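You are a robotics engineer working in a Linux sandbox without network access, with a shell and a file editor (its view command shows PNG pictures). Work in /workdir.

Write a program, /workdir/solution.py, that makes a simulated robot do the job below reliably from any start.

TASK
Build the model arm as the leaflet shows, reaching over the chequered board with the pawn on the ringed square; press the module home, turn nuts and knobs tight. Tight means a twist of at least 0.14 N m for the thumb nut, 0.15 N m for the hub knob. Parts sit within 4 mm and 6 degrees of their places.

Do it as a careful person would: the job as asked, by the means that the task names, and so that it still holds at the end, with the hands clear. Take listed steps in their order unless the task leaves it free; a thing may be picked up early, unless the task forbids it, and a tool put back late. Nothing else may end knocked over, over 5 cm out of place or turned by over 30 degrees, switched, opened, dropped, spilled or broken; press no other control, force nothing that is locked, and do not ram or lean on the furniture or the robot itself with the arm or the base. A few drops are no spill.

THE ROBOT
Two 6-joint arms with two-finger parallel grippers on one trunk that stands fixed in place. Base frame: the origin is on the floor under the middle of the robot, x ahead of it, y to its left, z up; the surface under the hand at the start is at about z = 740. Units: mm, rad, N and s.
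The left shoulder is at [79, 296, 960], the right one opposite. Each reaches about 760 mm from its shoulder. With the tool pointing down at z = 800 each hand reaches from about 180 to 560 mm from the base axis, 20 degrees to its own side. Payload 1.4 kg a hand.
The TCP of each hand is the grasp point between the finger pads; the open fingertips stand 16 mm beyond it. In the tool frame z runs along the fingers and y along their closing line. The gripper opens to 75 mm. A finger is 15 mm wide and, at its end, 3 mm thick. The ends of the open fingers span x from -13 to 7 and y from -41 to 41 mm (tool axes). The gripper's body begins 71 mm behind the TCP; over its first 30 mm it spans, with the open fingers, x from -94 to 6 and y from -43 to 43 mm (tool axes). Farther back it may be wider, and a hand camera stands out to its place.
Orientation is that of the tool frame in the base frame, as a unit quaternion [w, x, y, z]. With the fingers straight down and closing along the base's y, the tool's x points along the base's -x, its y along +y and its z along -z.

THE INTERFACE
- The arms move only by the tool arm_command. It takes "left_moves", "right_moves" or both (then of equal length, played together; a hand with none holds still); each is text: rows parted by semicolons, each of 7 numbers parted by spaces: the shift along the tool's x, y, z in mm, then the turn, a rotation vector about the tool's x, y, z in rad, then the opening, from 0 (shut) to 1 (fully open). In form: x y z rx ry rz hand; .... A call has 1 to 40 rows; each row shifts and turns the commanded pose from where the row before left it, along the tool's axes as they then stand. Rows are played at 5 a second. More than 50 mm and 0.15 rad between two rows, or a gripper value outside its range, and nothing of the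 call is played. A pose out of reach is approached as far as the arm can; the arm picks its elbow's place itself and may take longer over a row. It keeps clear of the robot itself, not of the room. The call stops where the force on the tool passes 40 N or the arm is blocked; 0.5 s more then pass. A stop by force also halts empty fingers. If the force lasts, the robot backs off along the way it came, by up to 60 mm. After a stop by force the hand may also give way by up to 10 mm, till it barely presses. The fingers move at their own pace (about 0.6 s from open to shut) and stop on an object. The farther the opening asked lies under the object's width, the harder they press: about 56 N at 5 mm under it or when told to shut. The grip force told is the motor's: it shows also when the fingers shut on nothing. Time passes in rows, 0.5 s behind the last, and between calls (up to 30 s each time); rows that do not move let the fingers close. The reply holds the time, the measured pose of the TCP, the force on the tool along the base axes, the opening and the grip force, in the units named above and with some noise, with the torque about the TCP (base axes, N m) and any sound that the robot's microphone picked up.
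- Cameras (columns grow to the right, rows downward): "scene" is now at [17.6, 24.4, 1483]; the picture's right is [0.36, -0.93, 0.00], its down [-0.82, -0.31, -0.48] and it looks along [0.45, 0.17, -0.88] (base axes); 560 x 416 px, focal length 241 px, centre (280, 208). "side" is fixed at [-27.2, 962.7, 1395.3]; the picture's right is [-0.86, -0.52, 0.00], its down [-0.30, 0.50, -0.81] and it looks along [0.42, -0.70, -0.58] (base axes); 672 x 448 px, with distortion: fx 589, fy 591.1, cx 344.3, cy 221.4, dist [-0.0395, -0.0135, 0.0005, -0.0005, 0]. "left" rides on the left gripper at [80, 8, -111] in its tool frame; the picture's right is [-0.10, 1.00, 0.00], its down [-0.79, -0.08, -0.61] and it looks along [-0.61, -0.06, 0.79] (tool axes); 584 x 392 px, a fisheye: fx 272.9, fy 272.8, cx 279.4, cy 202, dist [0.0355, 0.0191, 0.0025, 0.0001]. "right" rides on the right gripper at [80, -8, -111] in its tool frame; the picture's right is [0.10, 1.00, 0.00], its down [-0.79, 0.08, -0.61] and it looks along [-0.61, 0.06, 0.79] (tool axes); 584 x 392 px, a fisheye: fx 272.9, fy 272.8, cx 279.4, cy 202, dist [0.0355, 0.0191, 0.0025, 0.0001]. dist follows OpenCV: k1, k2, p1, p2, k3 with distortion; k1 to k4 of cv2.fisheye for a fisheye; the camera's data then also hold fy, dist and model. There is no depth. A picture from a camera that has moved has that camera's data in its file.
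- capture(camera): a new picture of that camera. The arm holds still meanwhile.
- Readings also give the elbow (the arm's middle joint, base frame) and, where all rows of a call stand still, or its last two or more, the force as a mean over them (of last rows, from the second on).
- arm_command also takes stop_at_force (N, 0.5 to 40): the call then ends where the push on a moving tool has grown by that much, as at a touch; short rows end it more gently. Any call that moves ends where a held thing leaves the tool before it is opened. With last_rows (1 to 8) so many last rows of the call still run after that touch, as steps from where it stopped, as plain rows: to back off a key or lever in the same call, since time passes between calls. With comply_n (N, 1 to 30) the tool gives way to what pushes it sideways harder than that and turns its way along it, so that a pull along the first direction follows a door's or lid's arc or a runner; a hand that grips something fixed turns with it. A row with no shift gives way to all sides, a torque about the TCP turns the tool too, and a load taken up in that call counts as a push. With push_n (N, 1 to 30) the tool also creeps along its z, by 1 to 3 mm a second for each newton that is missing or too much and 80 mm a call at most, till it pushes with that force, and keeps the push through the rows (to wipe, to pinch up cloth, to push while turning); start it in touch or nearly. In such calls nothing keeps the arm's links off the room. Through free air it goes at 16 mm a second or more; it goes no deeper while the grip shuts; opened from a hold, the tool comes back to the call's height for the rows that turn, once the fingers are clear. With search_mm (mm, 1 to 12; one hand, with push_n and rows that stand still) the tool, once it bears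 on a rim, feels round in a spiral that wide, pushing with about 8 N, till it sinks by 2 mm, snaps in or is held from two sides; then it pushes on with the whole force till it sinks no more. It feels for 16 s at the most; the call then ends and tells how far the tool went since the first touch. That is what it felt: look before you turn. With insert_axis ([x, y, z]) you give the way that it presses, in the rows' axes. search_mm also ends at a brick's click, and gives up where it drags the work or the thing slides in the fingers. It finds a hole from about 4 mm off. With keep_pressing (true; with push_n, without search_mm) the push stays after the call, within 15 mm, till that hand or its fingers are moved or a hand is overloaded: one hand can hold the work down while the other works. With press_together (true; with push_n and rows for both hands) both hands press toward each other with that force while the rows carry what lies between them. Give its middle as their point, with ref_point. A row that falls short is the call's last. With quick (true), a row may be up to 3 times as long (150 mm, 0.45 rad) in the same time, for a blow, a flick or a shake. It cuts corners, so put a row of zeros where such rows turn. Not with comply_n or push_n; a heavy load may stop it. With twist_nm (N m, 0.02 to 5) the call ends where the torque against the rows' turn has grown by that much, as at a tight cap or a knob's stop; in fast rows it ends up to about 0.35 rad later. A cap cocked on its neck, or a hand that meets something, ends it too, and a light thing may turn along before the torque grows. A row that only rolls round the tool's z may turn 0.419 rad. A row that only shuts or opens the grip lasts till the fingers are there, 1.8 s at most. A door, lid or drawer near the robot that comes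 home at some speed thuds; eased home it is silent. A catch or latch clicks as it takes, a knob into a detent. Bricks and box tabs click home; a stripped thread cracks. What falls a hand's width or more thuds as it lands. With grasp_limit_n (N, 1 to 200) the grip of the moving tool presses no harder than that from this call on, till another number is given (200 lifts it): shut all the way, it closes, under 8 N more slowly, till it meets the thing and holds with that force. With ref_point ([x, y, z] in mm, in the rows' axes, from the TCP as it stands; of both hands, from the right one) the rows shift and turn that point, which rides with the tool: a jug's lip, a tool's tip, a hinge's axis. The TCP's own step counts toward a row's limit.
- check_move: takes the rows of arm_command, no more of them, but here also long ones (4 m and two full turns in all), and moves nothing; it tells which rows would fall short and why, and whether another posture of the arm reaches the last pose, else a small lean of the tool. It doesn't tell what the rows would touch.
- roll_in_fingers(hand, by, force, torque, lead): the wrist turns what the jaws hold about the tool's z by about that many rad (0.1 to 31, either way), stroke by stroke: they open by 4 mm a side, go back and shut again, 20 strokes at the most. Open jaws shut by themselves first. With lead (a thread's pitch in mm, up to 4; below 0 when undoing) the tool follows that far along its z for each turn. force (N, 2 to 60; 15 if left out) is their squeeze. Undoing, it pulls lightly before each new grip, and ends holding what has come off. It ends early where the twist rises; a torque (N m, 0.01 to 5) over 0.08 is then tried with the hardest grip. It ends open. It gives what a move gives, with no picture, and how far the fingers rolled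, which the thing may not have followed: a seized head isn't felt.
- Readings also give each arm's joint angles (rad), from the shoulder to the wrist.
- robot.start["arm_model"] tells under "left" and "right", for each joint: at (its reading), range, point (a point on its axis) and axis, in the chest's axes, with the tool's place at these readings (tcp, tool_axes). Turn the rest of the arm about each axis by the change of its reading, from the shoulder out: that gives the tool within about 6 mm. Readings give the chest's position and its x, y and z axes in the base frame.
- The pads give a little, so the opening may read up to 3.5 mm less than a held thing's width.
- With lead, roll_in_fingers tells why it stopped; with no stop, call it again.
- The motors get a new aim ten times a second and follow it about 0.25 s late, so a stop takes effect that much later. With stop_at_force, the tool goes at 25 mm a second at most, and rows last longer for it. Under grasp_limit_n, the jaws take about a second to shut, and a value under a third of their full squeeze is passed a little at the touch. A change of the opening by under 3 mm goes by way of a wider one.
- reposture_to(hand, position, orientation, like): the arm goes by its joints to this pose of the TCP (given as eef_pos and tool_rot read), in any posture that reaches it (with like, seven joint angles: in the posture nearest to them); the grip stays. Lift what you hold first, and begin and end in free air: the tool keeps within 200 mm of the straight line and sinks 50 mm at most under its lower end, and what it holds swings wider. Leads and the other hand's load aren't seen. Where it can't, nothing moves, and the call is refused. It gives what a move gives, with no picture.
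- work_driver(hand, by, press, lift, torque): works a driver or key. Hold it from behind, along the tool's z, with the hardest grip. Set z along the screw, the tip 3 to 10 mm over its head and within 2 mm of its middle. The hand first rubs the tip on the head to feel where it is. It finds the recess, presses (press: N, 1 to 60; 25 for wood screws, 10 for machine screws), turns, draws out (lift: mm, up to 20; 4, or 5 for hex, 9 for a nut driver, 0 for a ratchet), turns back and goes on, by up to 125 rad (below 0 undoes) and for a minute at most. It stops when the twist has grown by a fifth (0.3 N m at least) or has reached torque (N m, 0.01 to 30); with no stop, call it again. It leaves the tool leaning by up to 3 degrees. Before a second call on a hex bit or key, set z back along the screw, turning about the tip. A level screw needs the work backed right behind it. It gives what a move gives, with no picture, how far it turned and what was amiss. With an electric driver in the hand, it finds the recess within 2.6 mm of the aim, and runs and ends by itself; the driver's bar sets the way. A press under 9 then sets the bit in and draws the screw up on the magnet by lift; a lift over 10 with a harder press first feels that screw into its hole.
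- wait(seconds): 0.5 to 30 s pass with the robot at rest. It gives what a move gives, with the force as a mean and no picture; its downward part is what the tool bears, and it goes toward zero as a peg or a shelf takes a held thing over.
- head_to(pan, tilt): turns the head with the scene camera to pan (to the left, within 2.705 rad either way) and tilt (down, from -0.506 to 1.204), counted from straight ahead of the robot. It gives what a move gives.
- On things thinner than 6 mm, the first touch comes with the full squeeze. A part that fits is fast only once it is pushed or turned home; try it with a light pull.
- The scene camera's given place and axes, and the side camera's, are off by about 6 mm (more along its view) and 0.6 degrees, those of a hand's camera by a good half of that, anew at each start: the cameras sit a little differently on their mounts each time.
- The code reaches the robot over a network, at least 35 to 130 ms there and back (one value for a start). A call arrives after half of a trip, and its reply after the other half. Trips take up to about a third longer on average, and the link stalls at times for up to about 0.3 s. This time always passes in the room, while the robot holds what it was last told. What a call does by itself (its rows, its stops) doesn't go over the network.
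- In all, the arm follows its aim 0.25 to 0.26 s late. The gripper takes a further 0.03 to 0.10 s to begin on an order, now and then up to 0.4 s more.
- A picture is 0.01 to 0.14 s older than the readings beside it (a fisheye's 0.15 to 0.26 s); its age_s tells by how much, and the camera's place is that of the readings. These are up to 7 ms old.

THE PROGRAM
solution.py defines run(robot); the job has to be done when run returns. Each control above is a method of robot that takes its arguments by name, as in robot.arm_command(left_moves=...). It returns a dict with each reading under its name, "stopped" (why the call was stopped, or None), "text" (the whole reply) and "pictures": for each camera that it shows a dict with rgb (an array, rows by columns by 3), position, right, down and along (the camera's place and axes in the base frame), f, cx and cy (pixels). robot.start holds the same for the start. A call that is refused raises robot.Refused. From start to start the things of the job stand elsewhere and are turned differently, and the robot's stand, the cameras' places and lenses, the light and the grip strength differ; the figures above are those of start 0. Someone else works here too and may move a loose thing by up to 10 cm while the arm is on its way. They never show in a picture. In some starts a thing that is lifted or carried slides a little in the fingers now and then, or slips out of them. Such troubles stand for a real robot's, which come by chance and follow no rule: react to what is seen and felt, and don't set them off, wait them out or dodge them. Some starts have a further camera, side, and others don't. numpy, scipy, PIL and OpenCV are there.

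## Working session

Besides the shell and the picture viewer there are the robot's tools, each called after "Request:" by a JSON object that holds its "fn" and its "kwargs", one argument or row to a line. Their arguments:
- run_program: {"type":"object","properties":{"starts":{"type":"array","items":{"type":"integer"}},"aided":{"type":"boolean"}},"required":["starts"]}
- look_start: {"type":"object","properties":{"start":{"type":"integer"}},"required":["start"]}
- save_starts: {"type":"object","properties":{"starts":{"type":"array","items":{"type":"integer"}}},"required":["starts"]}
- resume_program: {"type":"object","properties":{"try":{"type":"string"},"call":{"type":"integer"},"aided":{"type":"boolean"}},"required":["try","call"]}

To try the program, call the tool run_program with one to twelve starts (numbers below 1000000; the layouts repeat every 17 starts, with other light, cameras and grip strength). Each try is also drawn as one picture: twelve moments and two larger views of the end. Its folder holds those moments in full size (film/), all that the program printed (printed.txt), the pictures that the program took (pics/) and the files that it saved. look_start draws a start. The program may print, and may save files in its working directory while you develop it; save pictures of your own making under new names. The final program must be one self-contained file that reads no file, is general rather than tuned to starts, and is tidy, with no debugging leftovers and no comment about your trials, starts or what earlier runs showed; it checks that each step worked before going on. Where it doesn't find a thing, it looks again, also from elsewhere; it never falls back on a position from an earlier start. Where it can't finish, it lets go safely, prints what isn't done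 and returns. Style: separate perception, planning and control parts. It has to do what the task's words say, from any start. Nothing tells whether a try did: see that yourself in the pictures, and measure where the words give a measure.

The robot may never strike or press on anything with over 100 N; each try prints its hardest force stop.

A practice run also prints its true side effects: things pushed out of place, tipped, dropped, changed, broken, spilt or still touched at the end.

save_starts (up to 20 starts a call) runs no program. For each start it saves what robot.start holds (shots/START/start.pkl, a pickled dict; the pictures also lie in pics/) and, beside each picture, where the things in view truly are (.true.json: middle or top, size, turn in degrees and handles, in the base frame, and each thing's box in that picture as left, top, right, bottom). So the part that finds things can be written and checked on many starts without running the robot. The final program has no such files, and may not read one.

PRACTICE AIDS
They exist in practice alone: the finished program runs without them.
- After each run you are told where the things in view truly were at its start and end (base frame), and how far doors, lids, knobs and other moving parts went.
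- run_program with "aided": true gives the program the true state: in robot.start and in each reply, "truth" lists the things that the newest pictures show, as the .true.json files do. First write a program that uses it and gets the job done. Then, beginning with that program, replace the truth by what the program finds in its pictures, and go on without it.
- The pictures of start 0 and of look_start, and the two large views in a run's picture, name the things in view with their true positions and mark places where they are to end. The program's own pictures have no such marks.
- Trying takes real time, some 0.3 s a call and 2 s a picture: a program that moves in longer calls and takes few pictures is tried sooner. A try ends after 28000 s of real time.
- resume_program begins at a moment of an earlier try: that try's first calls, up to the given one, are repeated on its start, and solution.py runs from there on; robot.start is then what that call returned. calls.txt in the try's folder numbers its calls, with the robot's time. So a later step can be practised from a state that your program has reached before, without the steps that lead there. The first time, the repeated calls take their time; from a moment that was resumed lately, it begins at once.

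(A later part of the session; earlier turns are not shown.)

```bash
cd /workdir; wc -l src/*.py; cat solution.py; cat devrun.py; cat build.py
```

```text
   125 src/a_geometry.py
   240 src/b_shapes.py
    33 src/c_hand.py
   247 src/c_kit.py
   209 src/d_vision.py
   212 src/d_x_finding.py
   187 src/e_belief.py
   170 src/e_world.py
   134 src/f_kinematics.py
   398 src/g_planning.py
   176 src/h_arms.py
   172 src/i_hands.py
   581 src/j_builder.py
  2884 total
import sys; sys.path.insert(0,'/workdir')
from devrun import *
def run(robot):
    R=start_log(robot); b=Builder(R); b.survey(); go(b,R,cap=2600)
from dev import *
import traceback
class Late(BaseException): pass
def go(b,R,first=0,last=99,cap=2100):
    out=[]
    R.cap=cap; R.Late=Late
    for i,step in list(enumerate(STEPS))[first:last]:
        save_state(b,i); t0=R.last['t']
        try: b.take_step(step); out.append('%d:%.0f'%(i,R.last['t']-t0))
        except Late: out.append('%d LATE'%i); break
        except Setback as e:
            out.append('%d FAIL %s'%(i,e)); log('FAIL',step.name,e); save_state(b,i+100); break
        except Exception:
            log(traceback.format_exc()); out.append('%d CRASH'%i); break
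    else:
        save_state(b,min(last,len(STEPS)))
    print(' '.join(out)); R.cap=1e9
    try: b.park()
    except Exception as e: log('park',e)
def number(): return int(os.getcwd().split('start')[-1])
import glob,re
parts=[]
for f in sorted(glob.glob('/workdir/src/*.py')):
    parts.append(''.join(l for l in open(f) if '#DEV' not in l).strip('\n')+'\n')
s='\n\n'.join(parts); open('/workdir/solution.py','w').write(s); compile(s,'s','exec'); print(len(s.split('\n')),'lines; longest',max(map(len,s.split('\n'))))
```

```bash
cd /workdir; cat src/i_hands.py
```

```text
# =============================================================================
# Control: looking and moving about
# =============================================================================

# Poses of a hand as bearing (degrees, outward), radius, height and lean (degrees).
PARKED = (35, 290, 935, -8)
INNER_LOOKOUTS = ((-38, 420, 930, 8), (-35, 520, 930, 22), (-45, 290, 930, -8), (-5, 290, 930, -8))
OUTER_LOOKOUTS = ((-5, 420, 930, 8), (-10, 520, 930, 22), (25, 520, 930, 22), (30, 420, 930, 8), PARKED)
HEAD_POSES = ((0.1, 0.95), (-0.15, 1.05), (0.35, 0.85))
NUDGE = on_table(3, 1.5)
SHAKE = spread([1.5, 1.5, 1], [2, 2, 3])


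class BoardLost(Setback):
    """The baseboard is not where it was."""


class Scout:
    """Moves the hands through free air, one at a time, and finds things with their cameras."""

    def __init__(self, robot):
        self.robot = robot
        self.arms = Arms(robot)
        self.belief = self.arms.belief
        self.world = World(self.belief)
        self.side = None
        self.held = None
        self.tried_grips = []

    def planner(self, *without):
        return Planner({side: self.belief.reach(side) for side in SIDES}, self.world.all_but(*without),
                       self.tried_grips)

    def load(self):
        """The held part's shape in the tool frame."""
        return self.world.shapes[self.held].at(self.belief.poses[self.held]) if self.held else Shape()

    def travel(self, side, goal, opening=None):
        """Takes a hand, with what it holds, to a pose; the other hand makes way first."""
        if self.side not in (None, side):
            self.park()
        self.side = side
        hull = hand_hull(round(max(self.arms.width(side), opening or 0))) + self.load()
        if opening is not None:
            self.arms.openings[side] = opening
        for _ in range(3):
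            corners = self.planner(self.held).path(side, self.belief.tool(side), goal, hull, PATH_GAP)
            if corners is None:
                break
            with contextlib.suppress(OutOfReach):
                return self.arms.follow(side, corners, goal)
        raise Setback("there is no free way")

    def park(self):
        if self.side:
            self.travel(self.side, self.lookout(self.side, PARKED))
            self.side = self.side if self.held else None

    def rise(self, height, **options):
        """Lifts the working hand straight up, leaning it if that is beyond its reach."""
        tool = self.belief.tool(self.side)
        goal = raised(tool, height)
        if self.belief.reach(self.side).margin(goal) < 0:
            goal = lifted(self.belief.reach(self.side), tool, goal[2, 3], np.inf)
        self.arms.trims[self.side][2] += 3
        with contextlib.suppress(OutOfReach):
            self.arms.move(self.side, goal, **options)

    def capture(self, camera):
        return self.robot.capture(camera=camera)["pictures"][camera]

    def look(self, upsets):
        """Takes a picture with the working hand, and fits the baseboard and other things to it.

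        `upsets` gives for each thing the covariance of a step that it may have made.
        """
        arms, side = self.arms, self.side
        for _ in range(2):
            view, fits = View(self.capture(side)), {}
            for thing, upset in {BOARD: NUDGE, **upsets}.items():
                fits[thing] = self.world.observe(self.world.aim(view, side, arms.width(side)), side, thing, upset)
                if fits[BOARD].samples > 300 and fits[BOARD].support < 0.42:
                    break
            else:
                return fits
            arms.play({side: [arms.commands[side]] * 4})
        raise BoardLost("the baseboard is not where it was")

    def snapshot(self, side, upset=None):
        """A picture with all that it takes to aim it later; the baseboard in it is put to use now."""
        shot = View(self.capture(side)), side, self.arms.width(side), self.belief.postures[side]
        self.world.observe(self.world.aim(*shot), side, BOARD, upset)
        return shot

    def lookout(self, side, place):
        return self.arms.kinematics[side].pose_at(*place)

    def scan(self, finder):
        """The pose that a finder first makes out as the head looks round, or None."""
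        for pan, tilt in HEAD_POSES:
            self.robot.head_to(pan=pan, tilt=tilt)
            pose = finder(View(self.capture("scene")))
            if pose is not None:
                return pose
        return None

    def survey(self):
        """Finds the baseboard and the parts, and learns the arms' errors on the way."""
        arms, world = self.arms, self.world
        unsure = [side for side in SIDES
                  if not world.mount_camera(side, self.robot.start["pictures"][side], arms.width(side))]
        arms.sweep({side: self.lookout(side, PARKED) for side in SIDES})
        for side in unsure:
            world.mount_camera(side, self.capture(side), arms.width(side))
        board = self.scan(find_baseboard)
        if board is None:
            raise Setback("the baseboard is nowhere to be seen")
        leaflet = self.scan(lambda view: find_leaflet(view, board))
        world.add(BOARD, BASEBOARD.shape, board, on_table(8, 1.0))
        rounds = [((side,), place) for side in SIDES for place in INNER_LOOKOUTS]
        shots = []
        for sides, place in rounds + [(SIDES, place) for place in OUTER_LOOKOUTS]:
            arms.sweep({side: self.lookout(side, place) for side in sides})
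            shots += [self.snapshot(side) for side in sides]
        views = [world.aim(*shot) for shot in shots]
        if leaflet is not None:
            guess = self.belief.pose(BOARD) @ inverse(board) @ leaflet
            world.scenery = LEAFLET_SHAPE.at(settle_leaflet(views, level_pose(*guess[:2, 3], TABLE_Z, yaw_of(guess))))
        table_map = TableMap(views, world.all_but())
        world.table = table_map.table * (cv2.dilate(footprint(world.scenery), round_kernel(5)) == 0)
        missing = world.find(views, STEPS)
        world.scenery += table_map.clutter(world.all_but())
        log('missing', [step.name for step in missing])  #DEV

    def overlook(self, side, point, aside=0.0, back=40.0):
        """Takes a hand high above and somewhat short of a point, if it can get there."""
        reach, obstacles = self.belief.reach(side), self.planner(self.held).obstacles
        hull = hand_hull(FULL_OPENING) + self.load()
        offset = point - reach.arm.base
        radius = np.clip(norm(offset[:2]) - back, 270, 540)
        bearing = (np.arctan2(offset[1], offset[0]) + aside / radius) / DEG * np.sign(reach.arm.base[1])
        tool = reach.arm.pose_at(bearing, radius, 0, np.interp(radius, (290, 420, 540), (-8, 8, 24)))
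        for height in (890, 930, 970, 1010):
            pose = lifted(reach, tool, height, np.inf)
            if reach.margin(pose) > LEAST_MARGIN and obstacles.gap(hull, pose, 25) >= 25:
                self.travel(side, pose, None if self.held else FULL_OPENING)
                return True
        return False

    def refind_board(self):
        """Finds the baseboard anew, with all that is mounted on it."""
        self.park()
        belief, board = self.belief, self.scan(find_baseboard)
        self.world.move(BOARD, belief.pose(BOARD) if board is None else board, on_table(10, 1.5))
        for side in SIDES:
            if side == belief.carriers.get(self.held, side) and self.overlook(side, belief.pose(BOARD)[:3, 3]):
                self.snapshot(side, NUDGE)

    def seek(self, step):
        """Looks for a lost part, first round where it was last seen and then all over the table."""
        point = self.world.last_seen.get(step.name, self.belief.pose(BOARD)[:3, 3])
        near = [(side, point, *offsets) for side in sorted(SIDES, key=lambda side: norm(
            point - self.arms.kinematics[side].base))[:1] for offsets in ((70, 20), (0, 120), (-70, 20))]
        everywhere = [(side, self.lookout(side, place)[:3, 3], 0, 0)
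                      for side in SIDES for place in INNER_LOOKOUTS + OUTER_LOOKOUTS]
        shots = []
        for lookouts in (near, everywhere):
            shots += [self.snapshot(side, NUDGE) for side, *place in lookouts if self.overlook(side, *place)]
            if shots and not self.world.find([self.world.aim(*shot) for shot in shots], [step], fallen=True):
                log('found', step.name, self.belief.pose(step.name)[:3, 3], self.belief.pose(step.name)[:3, 2])  #DEV
                return
        raise Setback("the part is nowhere to be seen")
```

```bash
cd /workdir; cat src/e_world.py
```

```text
# =============================================================================
# Perception: keeping track of the things
# =============================================================================

CAMERAS = {side: f"{side} camera" for side in SIDES}
GOOD_SUPPORT = 0.5


def on_table(shift, turn_deg):
    """Covariance of a step that keeps a thing flat on what it stands on."""
    return spread([shift, shift, 0.05], [0.03, 0.03, turn_deg])


def model_doubt(shape, pose, eye):
    """How far a fit may be off because the shape's sizes are not exact."""
    ray = transform(pose, shape.middle) - eye
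    doubt = spread(0.15, 0.03 + 10 / shape.radius ** 1.15)
    doubt[:3, :3] += np.outer(ray, ray) * (0.12 / shape.radius) ** 2
    return doubt


class World:
    """The things on the table, with the belief about where they are."""

    def __init__(self, belief):
        self.belief = belief
        self.shapes, self.last_seen = {}, {}
        self.mounted = [BOARD]
        self.scenery = Shape()
        self.table = np.zeros(MAP_SIZE, np.uint8)

    def add(self, thing, shape, pose, doubt, moves_with=None):
        self.shapes[thing] = shape
        self.belief.put(thing, pose, doubt, moves_with)

    def lose(self, *things):
        for thing in things:
            self.last_seen[thing] = transform(self.belief.pose(thing), self.shapes.pop(thing).middle)

    def all_but(self, *things):
        return joined([self.scenery] + [shape.at(self.belief.pose(thing))
                                        for thing, shape in self.shapes.items() if thing not in things])

    def find(self, views, steps, fallen=False):
        """Enters the parts of these steps that the views show; returns the other steps."""
        steps = list(steps)
        for thorough in (False, True):
            if steps:
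                wanted = [LOADED_STAND if step.kind is MODEL_GRIPPER and STAND not in self.shapes
                          else step.kind for step in steps]
                found = find_parts(TableMap(views, self.all_but()), self.table, wanted, thorough, fallen)
                for kind, pose in sorted(found, key=lambda entry: -entry[1][1, 3]):
                    self._enter(steps.pop(wanted.index(kind)), kind, pose)
                    wanted.remove(kind)
        return steps

    def find_on_board(self, views, step):
        """Enters a part if the views show it loose on the baseboard; tells whether they do."""
        slab, *fixtures = BASEBOARD.shape.at(self.belief.pose(BOARD)).solids
        board_map = TableMap(views, self.all_but(BOARD) + Shape(fixtures), TABLE_Z + BOARD_TOP)
        for kind, pose in find_parts(board_map, footprint(Shape([slab])), [step.kind], False, True):
            self._enter(step, kind, pose)
        return step.name in self.shapes

    def _enter(self, step, kind, pose):
        doubt = on_table(4, 3 + 100 / kind.shape.radius * (kind.turns != ROUND))
        if kind is LOADED_STAND:
            self.add(STAND, STAND_SHAPE, pose, doubt)
            self.add(step.name, step.kind.shape, raised(pose, STAND_FLOOR), spread(0.5, [1, 1, 3]), STAND)
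        else:
            self.add(step.name, kind.shape, pose, doubt)

    def riders(self, thing):
        """A thing with all that is mounted on it."""
        return [thing] + [rider for other in self.mounted if other != BOARD and STEP_OF[other].base == thing
                          for rider in self.riders(other)]

    def move(self, thing, pose, doubt):
        """A thing has gone to about this pose, with all that is mounted on it."""
        riders, motion = self.riders(thing), pose @ inverse(self.belief.pose(thing))
        self.belief.poses.update({rider: motion @ self.belief.pose(rider) for rider in riders})
        self.belief.loosen(riders, doubt)

    def jostle(self, thing):
        """A mounted part, and each of those that bear it, may have moved within its play."""
        bearer = thing
        while bearer in STEP_OF:
            step = STEP_OF[bearer]
            self.belief.loosen(self.riders(bearer), spread([0.3, 0.3, 0.1], [0.25, 0.25, 0.7]))
            self.belief.measure(bearer, step.base, self.belief.pose(step.base) @ step.seat,
                                spread([1.8, 1.8, 1.2], [2.5, 2.5, 9]))
            bearer = step.base
        self.belief.loosen(self.riders(BOARD), on_table(0.15, 0.05))

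    def mount_camera(self, side, picture, opening):
        """Works out how a hand's camera sits, from where it shows the fingers."""
        view, tool = View(picture), self.belief.postures[side].pose
        fit = locate(view, finger_outline(opening), tool, spread([2.5, 2.5, 4], 0.35, view.pose), count=4)
        seen = fit.support > GOOD_SUPPORT
        mount = inverse(fit.pose if seen else tool) @ view.pose
        tool = self.belief.tool(side)
        self.belief.put(CAMERAS[side], tool @ mount, spread(0.01, 0.01), side, side)
        self.belief.loosen([CAMERAS[side]], spread(0.5 if seen else 3, 0.3), tool[:3, 3])
        log('mount', side, fit.support)  #DEV
        return seen

    def aim(self, view, side, opening, posture=None):
        """Gives a hand's view the pose that it is now believed to have been taken from."""
        tool = self.belief.tool(side, posture)
        view.pose = tool @ self.belief.poses[CAMERAS[side]]
        view.hand = hand_shape(opening).at(tool)
        return view

    def observe(self, view, side, thing, upset=None):
        """Corrects the belief about a thing, if the view shows it; returns the fit.

        `upset` is the covariance of a step that the thing may or may not have made.
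        """
        belief, camera, shape = self.belief, CAMERAS[side], self.shapes[thing]
        pose, others = belief.pose(thing), self.all_but(thing)
        doubt = belief.doubt(thing, camera) + model_doubt(shape, pose, view.eye)
        fit = locate(view, shape, pose, doubt, others, 3)
        enough = 16 if thing != BOARD else 800 if np.trace(doubt[:3, :3]) > 30 else 150
        far = locate(view, shape, pose, doubt + upset, others, 4) if upset is not None else fit
        log('  see', thing, '%.2f/%.2f n%d s%.0f' % (fit.support, far.support, fit.samples, fit.surprise), sv(step_between(pose, fit.pose)), sv(step_between(pose, far.pose)) if far.support > fit.support + 0.03 else '')  #DEV
        if far.samples >= enough and far.support > max(fit.support + self.wariness(thing, far), GOOD_SUPPORT) or (
                upset is not None and fit.surprise > 25 and far.support > GOOD_SUPPORT):
            belief.loosen(self.riders(thing), upset)
            fit, doubt = far, doubt + upset
            log('  UPSET', thing)  #DEV
        if shape is PAWN.shape and thing in self.mounted and not looks_dark(view, shape, fit.pose):
            fit.support = 0.0
        fit.good = fit.samples >= enough and fit.support > GOOD_SUPPORT + 0.05 * (thing == BOARD)
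        note_fit(view, thing, fit)  #DEV
        if fit.good:
            belief.learn(thing, camera, doubt, fit.pose, fit.covariance)
        return fit

    def wariness(self, thing, fit):
        """How much more support than the expected pose a fit needs to show that a thing has moved."""
        chance, step = 0.04 + (fit.samples + 1) ** -0.5, STEP_OF.get(thing)
        if thing not in self.mounted:
            return chance if self.belief.carriers[thing] else 0.06
        if thing == BOARD or step.kind in LINKS:
            return chance
        astray = norm(transform(inverse(self.seat(step)) @ fit.pose, UP * step.entry)[:2])
        return chance + np.interp(astray, (2, 4), (0, 0.15))

    def seat(self, step):
        """The pose that a step's part is to have."""
        seat = self.belief.pose(step.base) @ step.seat
        if len(step.pins) == 1:
            seat[:2, 3] = transform(self.belief.pose(*step.pins), HORN.shape.middle)[:2]
        elif step.pins:
            first, second = (transform(self.belief.pose(thing), UP * self.shapes[thing].height)
                             for thing in step.pins)
            seat = level_pose(*(first + second)[:2] / 2, seat[2, 3], np.arctan2(*(second - first)[1::-1]))
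        return seat

    def misfit(self, step):
        """How far a part is from its seat: sideways, upward and in tilt."""
        offset = inverse(self.seat(step)) @ self.belief.pose(step.name)
        return np.array([norm(offset[:2, 3]), offset[2, 3], tilt_of(offset)])

    def leaflet_seat(self, thing):
        return self.belief.pose(BOARD) @ leaflet_pose(thing)

    def skew(self, thing):
        """How far a part is turned from the way that the leaflet shows it."""
        return wrap(yaw_of(self.belief.pose(thing)) - yaw_of(self.leaflet_seat(thing)))
```

```bash
cd /workdir; cat src/j_builder.py | sed -n 1,300p
```

```text
# =============================================================================
# Control: handling the parts
# =============================================================================

FULL_GRIP = 200
SEATED, ALMOST_SEATED = 1.2, 3.0
WIDEST_CIRCLE = 7.6
PRESS_FORCES = (7, 14, 22)
TOUCH_FORCE = 4.0
TIGHT_TWIST = 0.22  # N m, well over what the nuts and knobs need
MOST_TURNS = 11
FAINT_SUPPORT = 0.33
ROLLED_SINK = 4.0  # how far rolled jaws have to sink as they shut, so as to stay on the table


class Fitter(Scout):
    """Picks parts up, feels them into their seats and turns them tight."""

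    def landmarks(self, step):
        return dict.fromkeys(step.landmarks, SHAKE)

    # ----- picking up

    def berth(self, step):
        pose = self.belief.pose(step.name)
        if tilt_of(pose) > 30 * DEG:
            return Berth(pose)
        if STAND in self.world.shapes and norm(pose[:2, 3] - self.belief.pose(STAND)[:2, 3]) < 8:
            return Berth(pose, STAND_DEPTH)
        aside, height = self.world.misfit(step)[:2]
        return Berth(pose, max(step.entry + step.hurdle - height, 0) * (aside < 12))

    def pick(self, step, transfer):
        arms, belief, thing, side, grip = self.arms, self.belief, step.name, transfer.side, transfer.grip
        self.tried_grips.append((side, grip))
        source = self.berth(step)
        rise = headroom(transfer.kind, grip, Berth(source.pose))
        self.travel(side, raised(source.pose @ transfer.approach, rise), transfer.pick_opening)
        self.confirm(step, source)
        goal = belief.pose(thing) @ transfer.approach
        if norm(goal[:2, 3] - belief.tool(side)[:2, 3]) > 3:
            steep = lean_of(goal) > STEEP_LEAN
            arms.move(side, raised(goal, rise - 4), rest=int(steep))
            if steep:
                self.confirm(step, self.berth(step))
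        self.descend(belief.pose(thing) @ transfer.approach, grounded=grip.tip < 3)
        if grip.roll:
            arms.glide(side, raised(arms.commands[side], -ROLLED_SINK), 4)
        self.shut_on(grip)
        self.attach(step, transfer)
        self.rise(source.depth + HOVER + 4, pace=10)

    def confirm(self, step, source):
        """Looks whether a part is still at its berth, and learns its pose there."""
        upsets = {STAND: on_table(8, 10)} if source.depth == STAND_DEPTH else {}
        fit = self.look({**upsets, step.name: on_table(8, 10)})[step.name]
        if not fit.good:
            self.world.lose(step.name, *upsets)
            raise Setback("the part is not where it was")
        change = step_between(source.pose, self.belief.pose(step.name))
        if norm(change[:3]) > 7 or norm(change[3:]) > 8 * DEG * max(step.kind.turns - 2, 1):
            raise Setback("the part has moved")

    def descend(self, goal, grounded):
        """Lowers the open hand to a pose; `grounded` fingertips go on till they touch."""
        arms, side = self.arms, self.side
        for height in (8, 3.5, 0, 0):
            arms.move(side, raised(goal, height - 2.5 * (grounded and not height)), pace=10)
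            offset = step_between(goal, self.belief.tool(side))
            log('  descend', sv(offset), arms.lift_force(side))  #DEV
            if offset[2] < (0.3 if grounded else 1.5):
                return
        if offset[2] > 2.5:
            raise Setback("the fingers have landed on something")

    def shut_on(self, grip):
        self.arms.set_opening(self.side, 0, grasp_limit_n=FULL_GRIP)
        log('  shut', self.arms.width(self.side), grip.width)  #DEV
        if not max(grip.width - 5, 1) < self.arms.width(self.side) < grip.width + 3:
            raise Setback("the fingers have missed the part")

    def attach(self, step, transfer):
        """Notes that a part now rides in a hand, squared and centred by the jaws."""
        belief, thing, side, grip = self.belief, step.name, transfer.side, transfer.grip
        tool = belief.tool(side)
        pose = belief.pose(thing) @ transfer.approach @ inverse(transfer.grasp)
        middle = transform(pose @ inverse(transfer.kind.lie), (grip.x, grip.y, grip.tip + 3))
        across = pose[:3, :3] @ transfer.grasp[:3, 1]
        flat = grip.across != "any" and transfer.kind.turns != ROUND
        twist = np.cross(across, tool[:3, 1])
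        pose = turned(pose, twist if flat else twist * (1, 1, 0), middle)
        pose = shifted(pose, -tool[:3, 1] * ((middle - tool[:3, 3]) @ tool[:3, 1]))
        belief.put(thing, pose, spread(0.01, 0.01), side, side)
        axes = np.c_[np.cross(tool[:3, 1], UP), tool[:3, 1], UP]
        rough = 3 if grip.swing or grip.roll else 1
        belief.loosen([thing], rough ** 2 * spread([1.0, 0.4, 0.7], [0.7, 1.0, 0.7 if flat else 2], axes), middle)
        self.held = thing

    # ----- putting in place

    def carry(self, pose, **options):
        """Takes the held part straight to a pose."""
        self.arms.move(self.side, self.tool_for(pose), **options)

    def tool_for(self, pose):
        """The tool's pose that gives the held part this pose, tilted a little if it is else out of reach."""
        reach, tool = self.belief.reach(self.side), pose @ inverse(self.belief.poses[self.held])
        axis = np.cross(reach.arm.outward(tool[:3, 3]), UP)
        tools = [turned(tool, axis * tilt * DEG, pose[:3, 3]) for tilt in sorted(range(-7, 8), key=abs)]
        return tools[np.argmax(reach.margin(tools) > 0)]

    def offset_from(self, seat):
        return step_between(seat, self.belief.pose(self.held))

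    def look_at_load(self, landmarks):
        tool = self.belief.tool(self.side)
        lever = step_carrier(self.belief.pose(self.held)[:3, 3] - transform(tool, (0, 0, 10)))
        slip = lever @ spread([3, 0.4, 3], [2, 8, 3], tool) @ lever.T
        fit = self.look({**landmarks, self.held: slip})[self.held]
        if fit.support < FAINT_SUPPORT and fit.samples > 40:
            raise Setback("the part is not seen in the fingers")

    def set_down(self, step, pose, opening):
        """Puts the held part on the table."""
        self.travel(self.side, self.tool_for(raised(pose, HOVER + 4)))
        self.line_up(pose, 0)
        self.touch_down(pose)
        rest = lie_at(step.kind, pose).settled(self.belief.pose(step.name), TABLE_Z)
        self.release(step, opening, rest, on_table(2, 3), None)

    def push(self, step, side, tools):
        """Pushes a bar over the table with the shut fingers, and looks where it has gone."""
        arms, belief, source = self.arms, self.belief, self.berth(step)
        log(' push', side, tools[0][:3, 3], tools[-1][:3, 3] - tools[0][:3, 3], tools[0][:3, 2], tools[0][:3, 0])  #DEV
        self.travel(side, raised(tools[0], HOVER + 4), 0)
        self.confirm(step, source)
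        first, *others = (shifted(tool, (belief.pose(step.name) - source.pose)[:3, 3]) for tool in tools)
        with contextlib.suppress(OutOfReach):
            arms.move(side, raised(first, HOVER))
            self.descend(first, grounded=True)
            for tool in others:
                arms.move(side, raised(tool, 1), pace=5)
                log('  push', sv(step_between(tool, belief.tool(side))), arms.lift_force(side))  #DEV
                check(self, step.name)  #DEV
        arms.relax(side)
        self.rise(25)
        self.world.lose(step.name)
        self.seek(step)

    def release(self, step, opening, pose, doubt, base, depth=0.0):
        """Lets go of the held part, which then has this pose, and lifts the hand clear of it."""
        tips = transform(self.belief.tool(self.side), (0, 0, FINGERTIP))[2] - 5
        self.arms.relax(self.side)
        self.belief.put(step.name, pose, doubt, base)
        self.held = None
        self.arms.set_opening(self.side, opening)
        self.rise(max(step.kind.shape.at(pose).height, pose[2, 3] + depth) + HOVER - tips, rest=1)

    def insert(self, step, pose, opening):
        """Brings the held part over its seat, turned as this pose is, feels it in and lets go."""
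        world = self.world
        turn = nearest_turn(step.kind, world.seat(step), pose)
        self.arms.heard_snap = False
        for _ in range(4):
            with contextlib.suppress(OutOfReach):
                if self.offer(step, turn):
                    break
            self.arms.relax(self.side)
            self.rise(max(step.entry + step.hurdle + HOVER - self.offset_from(world.seat(step))[2], 0), pace=8)
            self.belief.loosen([self.held], spread(0.3, 0.7))
            world.jostle(step.base)
        else:
            raise Setback("the part does not go in")
        if step is not STOWING:
            world.mounted.append(step.name)
        self.release(step, opening, raised(world.seat(step), step.drive * (step.kind in SCREWED)),
                     spread([0.7, 0.7, 0.7], [1, 1, 2]), step.base, step.entry + step.hurdle)
        world.jostle(step.base)

    def offer(self, step, turn):
        """Makes one try at getting the held part on to its seat; tells whether it has got there."""
        self.travel(self.side, self.vantage(step, self.world.seat(step) @ turn))
        self.look_at_load(self.landmarks(step))
        check(self, step.name)  #DEV
        seat = self.world.seat(step) @ turn
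        if not self.line_up(seat @ level_pose(z=step.entry), step.hurdle):
            return False
        if not step.entry:
            self.touch_down(seat)
            return norm(self.offset_from(seat)[:2]) < 2.5
        return (self.feel_in(step.kind, seat @ level_pose(z=step.drive), step.entry - step.drive)
                and (step.kind is not MODULE or self.press_home(seat)))

    def vantage(self, step, seat):
        """A tool pose that has the held part over its seat and the seat's rim or pins in view."""
        side = self.side
        marks = self.world.all_but(step.name).edges[:, :3]
        local = transform(inverse(seat), marks)
        marks = marks[(np.abs(local[:, 2] - step.entry) < 3) & (norm(local[:, :2]) < step.kind.shape.radius + 3)]
        width = round(self.arms.width(side))
        return self.planner(step.name).vantage(
            side, self.tool_for(raised(seat, step.entry + step.hurdle + HOVER)), hand_hull(width) + self.load(),
            hand_shape(width) + self.load(), self.belief.poses[CAMERAS[side]], marks)

    def line_up(self, mouth, hurdle):
        """Brings the held part over the mouth, and lowers it, correcting, till it is about to touch.

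        It tells whether the part has come into line.
        """
        for _ in range(2):
            if norm(self.offset_from(mouth)[:2]) > 4:
                self.carry(raised(mouth, hurdle + HOVER - 2))
        for height in (6, 4, 2.5, 2, 1.5):
            self.carry(raised(mouth, height))
            offset = self.offset_from(mouth)
            log('  line', sv(offset), self.arms.lift_force(self.side))  #DEV
            check(self, self.held, False)  #DEV
            touching = offset[2] < 0.8 or height < 4 and self.arms.lift_force(self.side) > TOUCH_FORCE
            if touching or offset[2] < 4 and norm(offset[:2]) < 0.9:
                break
        return norm(offset[:2]) < 5

    def touch_down(self, pose):
        """Lowers the held part till it has a pose or bears on what is under it."""
        for depth in (3.5, 5.5):
            if self.offset_from(pose)[2] > SEATED and self.arms.lift_force(self.side) < TOUCH_FORCE:
                self.carry(raised(pose, -depth), pace=4, free=False)
                log('  touch', sv(self.offset_from(pose)), self.arms.lift_force(self.side))  #DEV

    def feel_in(self, kind, seat, entry):
        """Lowers the held part, and rubs it round in widening circles where it sticks.

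        On the rim the hand corrects its aim; once the part is in, the hand gives way to it.
        """
        lowest = self.offset_from(seat)[2]
        radius, force, aim = 0.0, 0.0, np.zeros(3)
        for _ in range(30):
            way = 1 if radius else min(7 if lowest > entry - 1 else 12, lowest + 3.5)
            end = self.rub(kind, shifted(seat @ level_pose(z=lowest - way), aim), radius, force)
            offset = transform(inverse(seat), self.belief.pose(self.held)[:3, 3])
            astray = seat[:3, :2] @ offset[:2]
            sunk, lowest = lowest - offset[2], min(lowest, offset[2])
            inside, push = lowest < entry - 2.5, self.arms.lift_force(self.side)
            log('  feel r%.1f' % radius, sv(self.offset_from(seat)), push, force, aim)  #DEV
            check(self, self.held, False)  #DEV
            if inside and norm(astray) > 4.5 + 0.4 * radius + 0.1 * entry:
                return False
            if lowest < SEATED or lowest < ALMOST_SEATED and radius > 2:
                return True
            aim += 0.5 * (astray - 0.3 * end - aim) if inside else 0.4 * (0.7 * end - astray)
            if sunk > (2 if radius else 0.55 * way):
                radius = force = 0.0
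            elif not radius and push < 1.2 and force < 0.5:
                force += 0.8
            else:
                force = np.clip(force + 0.4 * ((2.2 if inside else 1.2) - push), 0.8, 4)
                radius = max(radius + 1, 1.5)
            if radius > WIDEST_CIRCLE:
                break
        return kind in SCREWED and inside

    def rub(self, kind, pose, radius, force):
        """Presses the held part toward a pose, circling and twisting; returns where the circle ends."""
        arms, side = self.arms, self.side
        centre = stepped(arms.command_for(side, self.tool_for(pose)), force * arms.sag(side, pose[:3, 3]))
        if not radius:
            arms.glide(side, centre, 4)
            return np.zeros(3)
        pivot = centre[:3, 3] + pose[:3, 3] - self.tool_for(pose)[:3, 3]
        twist = min(0.45 * radius / kind.shape.radius, 8 * DEG) * (kind.turns != ROUND)
        angles = 8.8 * radius + 0.88 * np.arange(10)
        shifts = radius * np.c_[np.cos(angles), np.sin(angles), 0 * angles]
        arms.play({side: [shifted(turned(centre, UP * twist * np.sin(1.37 * angle), pivot), shift)
                          for angle, shift in zip(angles, shifts)]})
        return shifts[-1]

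    def press_home(self, seat):
        """Presses the held part harder and harder till it snaps in."""
        arms, side = self.arms, self.side
        for force in PRESS_FORCES:
            if not arms.heard_snap:
                arms.glide(side, stepped(arms.reading(side), force * arms.sag(side, seat[:3, 3])), 6)
                log('  press', force, sv(self.offset_from(seat)), arms.reply[side + '_force'])  #DEV
        return arms.heard_snap

    # ----- turning

    def screw(self, step):
        """Turns a nut or knob down, stroke by stroke, till it is tight on two strokes running."""
        arms, world = self.arms, self.world
        grip = Grip(0, 0, "y", step.kind.grips[0].width, 6.5)
        seat = levelled(world.seat(step))
        side, first, angle = self.planner(step.name).stroke(grip, seat)
        if not angle:
            raise Setback("there is no room to turn it")
        log(' stroke', side, angle / DEG, np.arccos(-first[2, 2]) / DEG)  #DEV
        grasp, opening = inverse(seat) @ first, grip.width + 2 * STROKE_GAP
        pace = min(0.4, 22 / (44 + 200 * norm(first[:2, 2])))
        self.travel(side, raised(first, 26), opening)
        resisted = False
```

```bash
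cd /workdir; cat src/j_builder.py | sed -n 300,590p
```

```text
        resisted = False
        for stroke in range(int(2 * np.pi * MOST_TURNS / angle)):
            if stroke % 5 == 0:
                world.jostle((*step.landmarks, BOARD)[0])
                self.look(self.landmarks(step))
                seat[:3, 3] = world.seat(step)[:3, 3]
            if stroke == 0:
                arms.move(side, raised(seat @ grasp, 20))
                self.descend(seat @ grasp, False)
            self.settle(seat @ grasp)
            self.shut_on(grip)
            stopped = self.turn(seat, grasp, *((min(angle, 0.9), 0.1) if resisted else (angle, pace)))
            check(self, step.base)  #DEV
            arms.set_opening(side, opening)
            if stopped and resisted:
                self.belief.put(step.name, world.seat(step), spread(0.5, 1), step.base)
                return self.rise(26, rest=1)
            resisted = stopped
            self.turn_back(seat, grasp, pace)
        raise Setback("it does not get tight")

    def settle(self, goal):
        """Corrects the hand's pose if it has come to rest too far from the goal."""
        for _ in range(2):
            offset = step_between(goal, self.belief.tool(self.side))
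            log('  settle', sv(offset))  #DEV
            if norm(offset[:3]) < 2.5:
                return
            self.arms.move(self.side, goal)

    def turn(self, seat, grasp, angle, pace):
        """Turns the shut hand clockwise about the seat; tells whether the twist has stopped it."""
        tools = [seat @ level_pose(z=-1.5 * share, yaw=-share * angle) @ grasp
                 for share in eased(int(angle / pace) + 1)]
        try:
            self.arms.play({self.side: [self.arms.command_for(self.side, tool) for tool in tools]},
                           quick=pace > ROW_TURN, twist_nm=TIGHT_TWIST)
        except OutOfReach:
            pass
        except Setback as stop:
            if "torque grew" in str(stop):
                return True
            if "left the tool" not in str(stop):
                raise
        log('  turned', self.arms.width(self.side), sv(step_between(tools[-1], self.belief.tool(self.side))), self.arms.reply[self.side + '_torque'][2])  #DEV
        return False

    def turn_back(self, seat, grasp, pace):
        """Swings the open hand back round the seat to where its strokes begin."""
        arms, side = self.arms, self.side
        angle = wrap(-yaw_of(inverse(seat) @ self.belief.tool(side) @ inverse(grasp)) - 2) + 2
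        tools = [seat @ level_pose(yaw=(share - 1) * angle) @ grasp for share in eased(int(abs(angle) / pace) + 1)]
        with contextlib.suppress(OutOfReach):
            arms.play({side: [arms.command_for(side, tool) for tool in tools]}, quick=True)
            arms.retrim(side, 0.5)

    def straighten(self, step):
        """Turns a link, within the play of its hub, to the way that the leaflet shows it."""
        arms, belief, thing = self.arms, self.belief, step.name
        straight_pose = belief.pose(thing) @ level_pose(yaw=-self.world.skew(thing))
        transfer = self.planner(thing).transfer(firmly_held(step.kind), Berth(belief.pose(thing)), Berth(straight_pose))
        log(' straighten', thing, self.world.skew(thing) / DEG, transfer and (transfer.side, transfer.grip))  #DEV
        if not transfer:
            return
        side = transfer.side
        self.travel(side, raised(belief.pose(thing) @ transfer.grasp, 30), transfer.pick_opening)
        self.look({thing: SHAKE})
        self.descend(belief.pose(thing) @ transfer.grasp, False)
        self.shut_on(transfer.grip)
        goal = belief.pose(thing) @ level_pose(yaw=-self.world.skew(thing)) @ transfer.grasp
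        goal[2, 3] = belief.tool(side)[2, 3]
        for _ in range(3):
            arms.move(side, goal)
            log('  twisted', sv(step_between(goal, belief.tool(side))), arms.reply[side + '_torque'][2])  #DEV
        arms.relax(side)
        arms.set_opening(side, transfer.pick_opening)
        self.world.move(thing, belief.pose(thing) @ level_pose(yaw=-self.world.skew(thing)), on_table(0.3, 2))
        self.rise(30, rest=1)
        self.look({thing: SHAKE})
        log(' skew', self.world.skew(thing) / DEG)  #DEV
        check(self, thing)  #DEV


# =============================================================================
# Control: the job
# =============================================================================

ATTEMPTS = 10
MOST_MOVES, MOST_PUSHES = 6, 9
GROSS_MISFIT = np.array([4.5, 5.0, 8 * DEG])
LARGEST_SKEW = 1.5 * DEG


class Builder(Fitter):
    """Takes the leaflet's steps in their order, and takes each up again till it has worked."""

    def planner_when_due(self, step):
        """A planner for a step's part, with the parts of all earlier steps in their places."""
        earlier = [other for other in STEPS[:STEPS.index(step)] if other.name not in self.world.mounted]
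        planner = self.planner(step.name, *(other.name for other in earlier))
        model = joined(other.kind.shape.at(self.world.leaflet_seat(other.name)) for other in earlier)
        return Planner(planner.reaches, planner.things + model)

    def draw_nearer(self, step):
        """Pushes a bar that is hard to pick up to a place where that is easier."""
        for _ in range(MOST_PUSHES * (step.kind in BARS)):
            planner, source = self.planner(step.name), self.berth(step)
            pickup = planner.transfer(step.kind, source, None)
            cost = pickup.cost if pickup else np.inf
            push = cost > HARD_PICKUP and planner.first_push(step.kind, source.pose, cost - 0.3)
            log(' push?', cost, source.pose[:2, 3], yaw_of(source.pose) / DEG) if cost > HARD_PICKUP else 0  #DEV
            if not push:
                return
            self.push(step, *push)

    def fetch(self, step):
        """Brings a part nearer beforehand if the growing model would make it hard to pick up."""
        self.draw_nearer(step)
        source, now, later = self.berth(step), self.planner(step.name), self.planner_when_due(step)
        kind = lie_at(step.kind, source.pose)
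        pickup = now.transfer(kind, source, None)
        if not pickup or kind is not step.kind:
            return
        when_due = later.transfer(kind, source, None, pickup.cost + 0.5)
        if when_due and not later.is_tight(when_due, source):
            return
        target = Berth(self.world.leaflet_seat(step.name), step.entry + step.hurdle)
        for leg in now.detour(kind, source, target, self.world.table, later)[:1]:
            log('== fetch', step.name, leg.side, leg.cost, leg.grip, leg.target.pose[:3, 3])  #DEV
            self.pick(step, leg)
            self.set_down(step, leg.target.pose, leg.release_opening)

    def place(self, step):
        """Takes a part to its seat; if need be, it is first stood up or put down on the way."""
        world, thing = self.world, step.name
        self.draw_nearer(step)
        for _ in range(MOST_MOVES):
            source, target = self.berth(step), Berth(world.seat(step), step.entry + step.hurdle)
            planner, kind = self.planner(thing), lie_at(step.kind, source.pose)
            fallen = step.kind not in (kind, MODEL_GRIPPER)
            route = planner.righting(kind, source, world.table) if fallen else planner.route(kind, source, target, world.table)
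            log('==', thing, 'FALLEN' * fallen, [(t.side, round(t.cost, 1), tuple(round(x, 2) if isinstance(x, float) else x for x in vars(t.grip).values()), round(np.arcsin(-(kind.lie @ t.grasp)[2, 0]) / DEG)) for t in route])  #DEV
            leg = route[0] if route else planner.turnabout(kind, source, world.table)
            if not leg:
                break
            self.pick(step, leg)
            if len(route) == 1 and not fallen:
                return self.insert(step, leg.target.pose, leg.release_opening)
            self.set_down(step, leg.target.pose, leg.release_opening)
            if kind is not step.kind:
                world.lose(thing)
                self.seek(step)
        raise Setback("no hand can take it to its place")

    def inspect(self, step):
        """Looks whether a part is on its seat, in case of doubt also from other sides."""
        world, thing = self.world, step.name
        point, best = world.seat(step)[:3, 3], 0.0
        drive = np.array([0, step.drive / 2, 0])
        for aside in (0, 70, -70):
            if aside and not self.overlook(self.side, point, aside, 10):
                continue
            fit = self.look({**self.landmarks(step), thing: spread([2, 2, 4], [4, 4, 5])})[thing]
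            log(' misfit', fit.good, world.misfit(step) / (1, 1, DEG))  #DEV
            check(self, thing)  #DEV
            best = max(best, fit.support)
            seated = (np.abs(world.misfit(step) - drive) < GROSS_MISFIT + drive).all()
            if seated and best > GOOD_SUPPORT - 0.08 * bool(aside):
                return
        world.mounted.remove(thing)
        if best < GOOD_SUPPORT:
            world.lose(thing)
        raise Setback("the part does not sit right")

    def note_drop(self, step):
        """Works out where to look for a part that has left the fingers."""
        world, self.held = self.world, None
        if world.misfit(step)[0] < 6:
            self.belief.put(step.name, world.seat(step) @ level_pose(z=step.drive), spread(1, 2), step.base)
            world.mounted.append(step.name)
        elif self.berth(step).depth == STAND_DEPTH:
            self.belief.put(step.name, raised(self.belief.pose(STAND), STAND_FLOOR), spread(1, 2), STAND)
        else:
            world.lose(step.name)

    def recover(self, step, setback):
        """Leaves the working hand empty and clear after a setback."""
        arms, side = self.arms, self.side
        if side:
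            arms.relax(side)
            if self.held and arms.width(side) < 1.5:
                self.note_drop(step)
            if not self.held and not arms.openings[side]:
                arms.set_opening(side, min(arms.width(side) + 12, FULL_OPENING))
            self.rise(self.berth(step).depth + 5 if self.held else 25)
        if isinstance(setback, BoardLost):
            self.refind_board()
        if self.held:
            self.put_aside(step)

    def put_aside(self, step):
        """Puts the held part down where it can be picked up anew."""
        width = round(self.arms.width(self.side))
        opening, grasp = min(width + 12, FULL_OPENING), inverse(self.belief.poses[self.held])
        if step.kind is MODEL_GRIPPER and STAND in self.world.shapes:
            reach = self.belief.reach(self.side)
            poses = self.world.seat(STOWING) @ [level_pose(yaw=yaw) for yaw in (0, np.pi)]
            costs = reach_cost(reach, poses @ grasp, STAND_DEPTH + HOVER)
            if costs.min() < np.inf:
                return self.insert(STOWING, poses[costs.argmin()], opening)
        spot = self.planner(self.held).resting_place(step.kind, self.side, grasp, width, self.world.table)
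        if spot is None:
            raise Setback("there is no room to put the part down")
        self.set_down(step, spot.pose, opening)

    def persist(self, action, step, attempts=ATTEMPTS):
        """Does something with a step's part, and after a setback does it again."""
        trouble = None
        self.tried_grips.clear()
        for _ in range(attempts):
            try:
                if trouble:
                    self.recover(step, trouble)
                if step.name not in self.world.shapes:
                    self.seek(step)
                return action(step)
            except Setback as setback:
                trouble = setback
                log('SETBACK', step.name, setback)  #DEV
        raise trouble

    def attempt(self, action, step, attempts=ATTEMPTS):
        """Does something that the job can go on without."""
        try:
            self.persist(action, step, attempts)
        except Setback as setback:
            self.recover(step, setback)

    def mount(self, step):
        if step.name not in self.world.mounted:
            self.place(step)
        if step.kind in SCREWED:
            self.screw(step)
        else:
            self.inspect(step)

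    def true_up(self):
        """Straightens the links that are mounted."""
        for step in [step for step in STEPS if step.kind in LINKS and step.name in self.world.mounted] * 3:
            if abs(self.world.skew(step.name)) > LARGEST_SKEW:
                self.attempt(self.straighten, step, 1)

    def take_step(self, step):
        if step is STEPS[0] or step.kind is UPPER_ARM:
            for later in STEPS[STEPS.index(step) + 1:]:
                if later.name in self.world.shapes:
                    self.attempt(self.fetch, later)
        self.persist(self.mount, step)
        if step.kind is HUB_KNOB or step is STEPS[-1]:
            self.true_up()

    def withdraw(self, step, setback):
        """Puts down what is held and takes the hands clear, as far as that can be done."""
        for action in (lambda: self.recover(step, setback), self.park):
            try:
                action()
            except Setback as trouble:
                print(f"Could not withdraw fully: {trouble}.")


def run(robot):
    builder, remaining = Builder(robot), list(STEPS)
    try:
        builder.survey()
        while remaining:
            builder.take_step(remaining[0])
            print(f"In place: {remaining.pop(0).name}.")
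        builder.park()
        print("The model arm is built.")
    except Setback as setback:
        print(f"Stopped: {setback}. Not done: {', '.join(step.name for step in remaining) or 'parking'}.")
        builder.withdraw(STEP_OF.get(builder.held, STEPS[-1]), setback)
```

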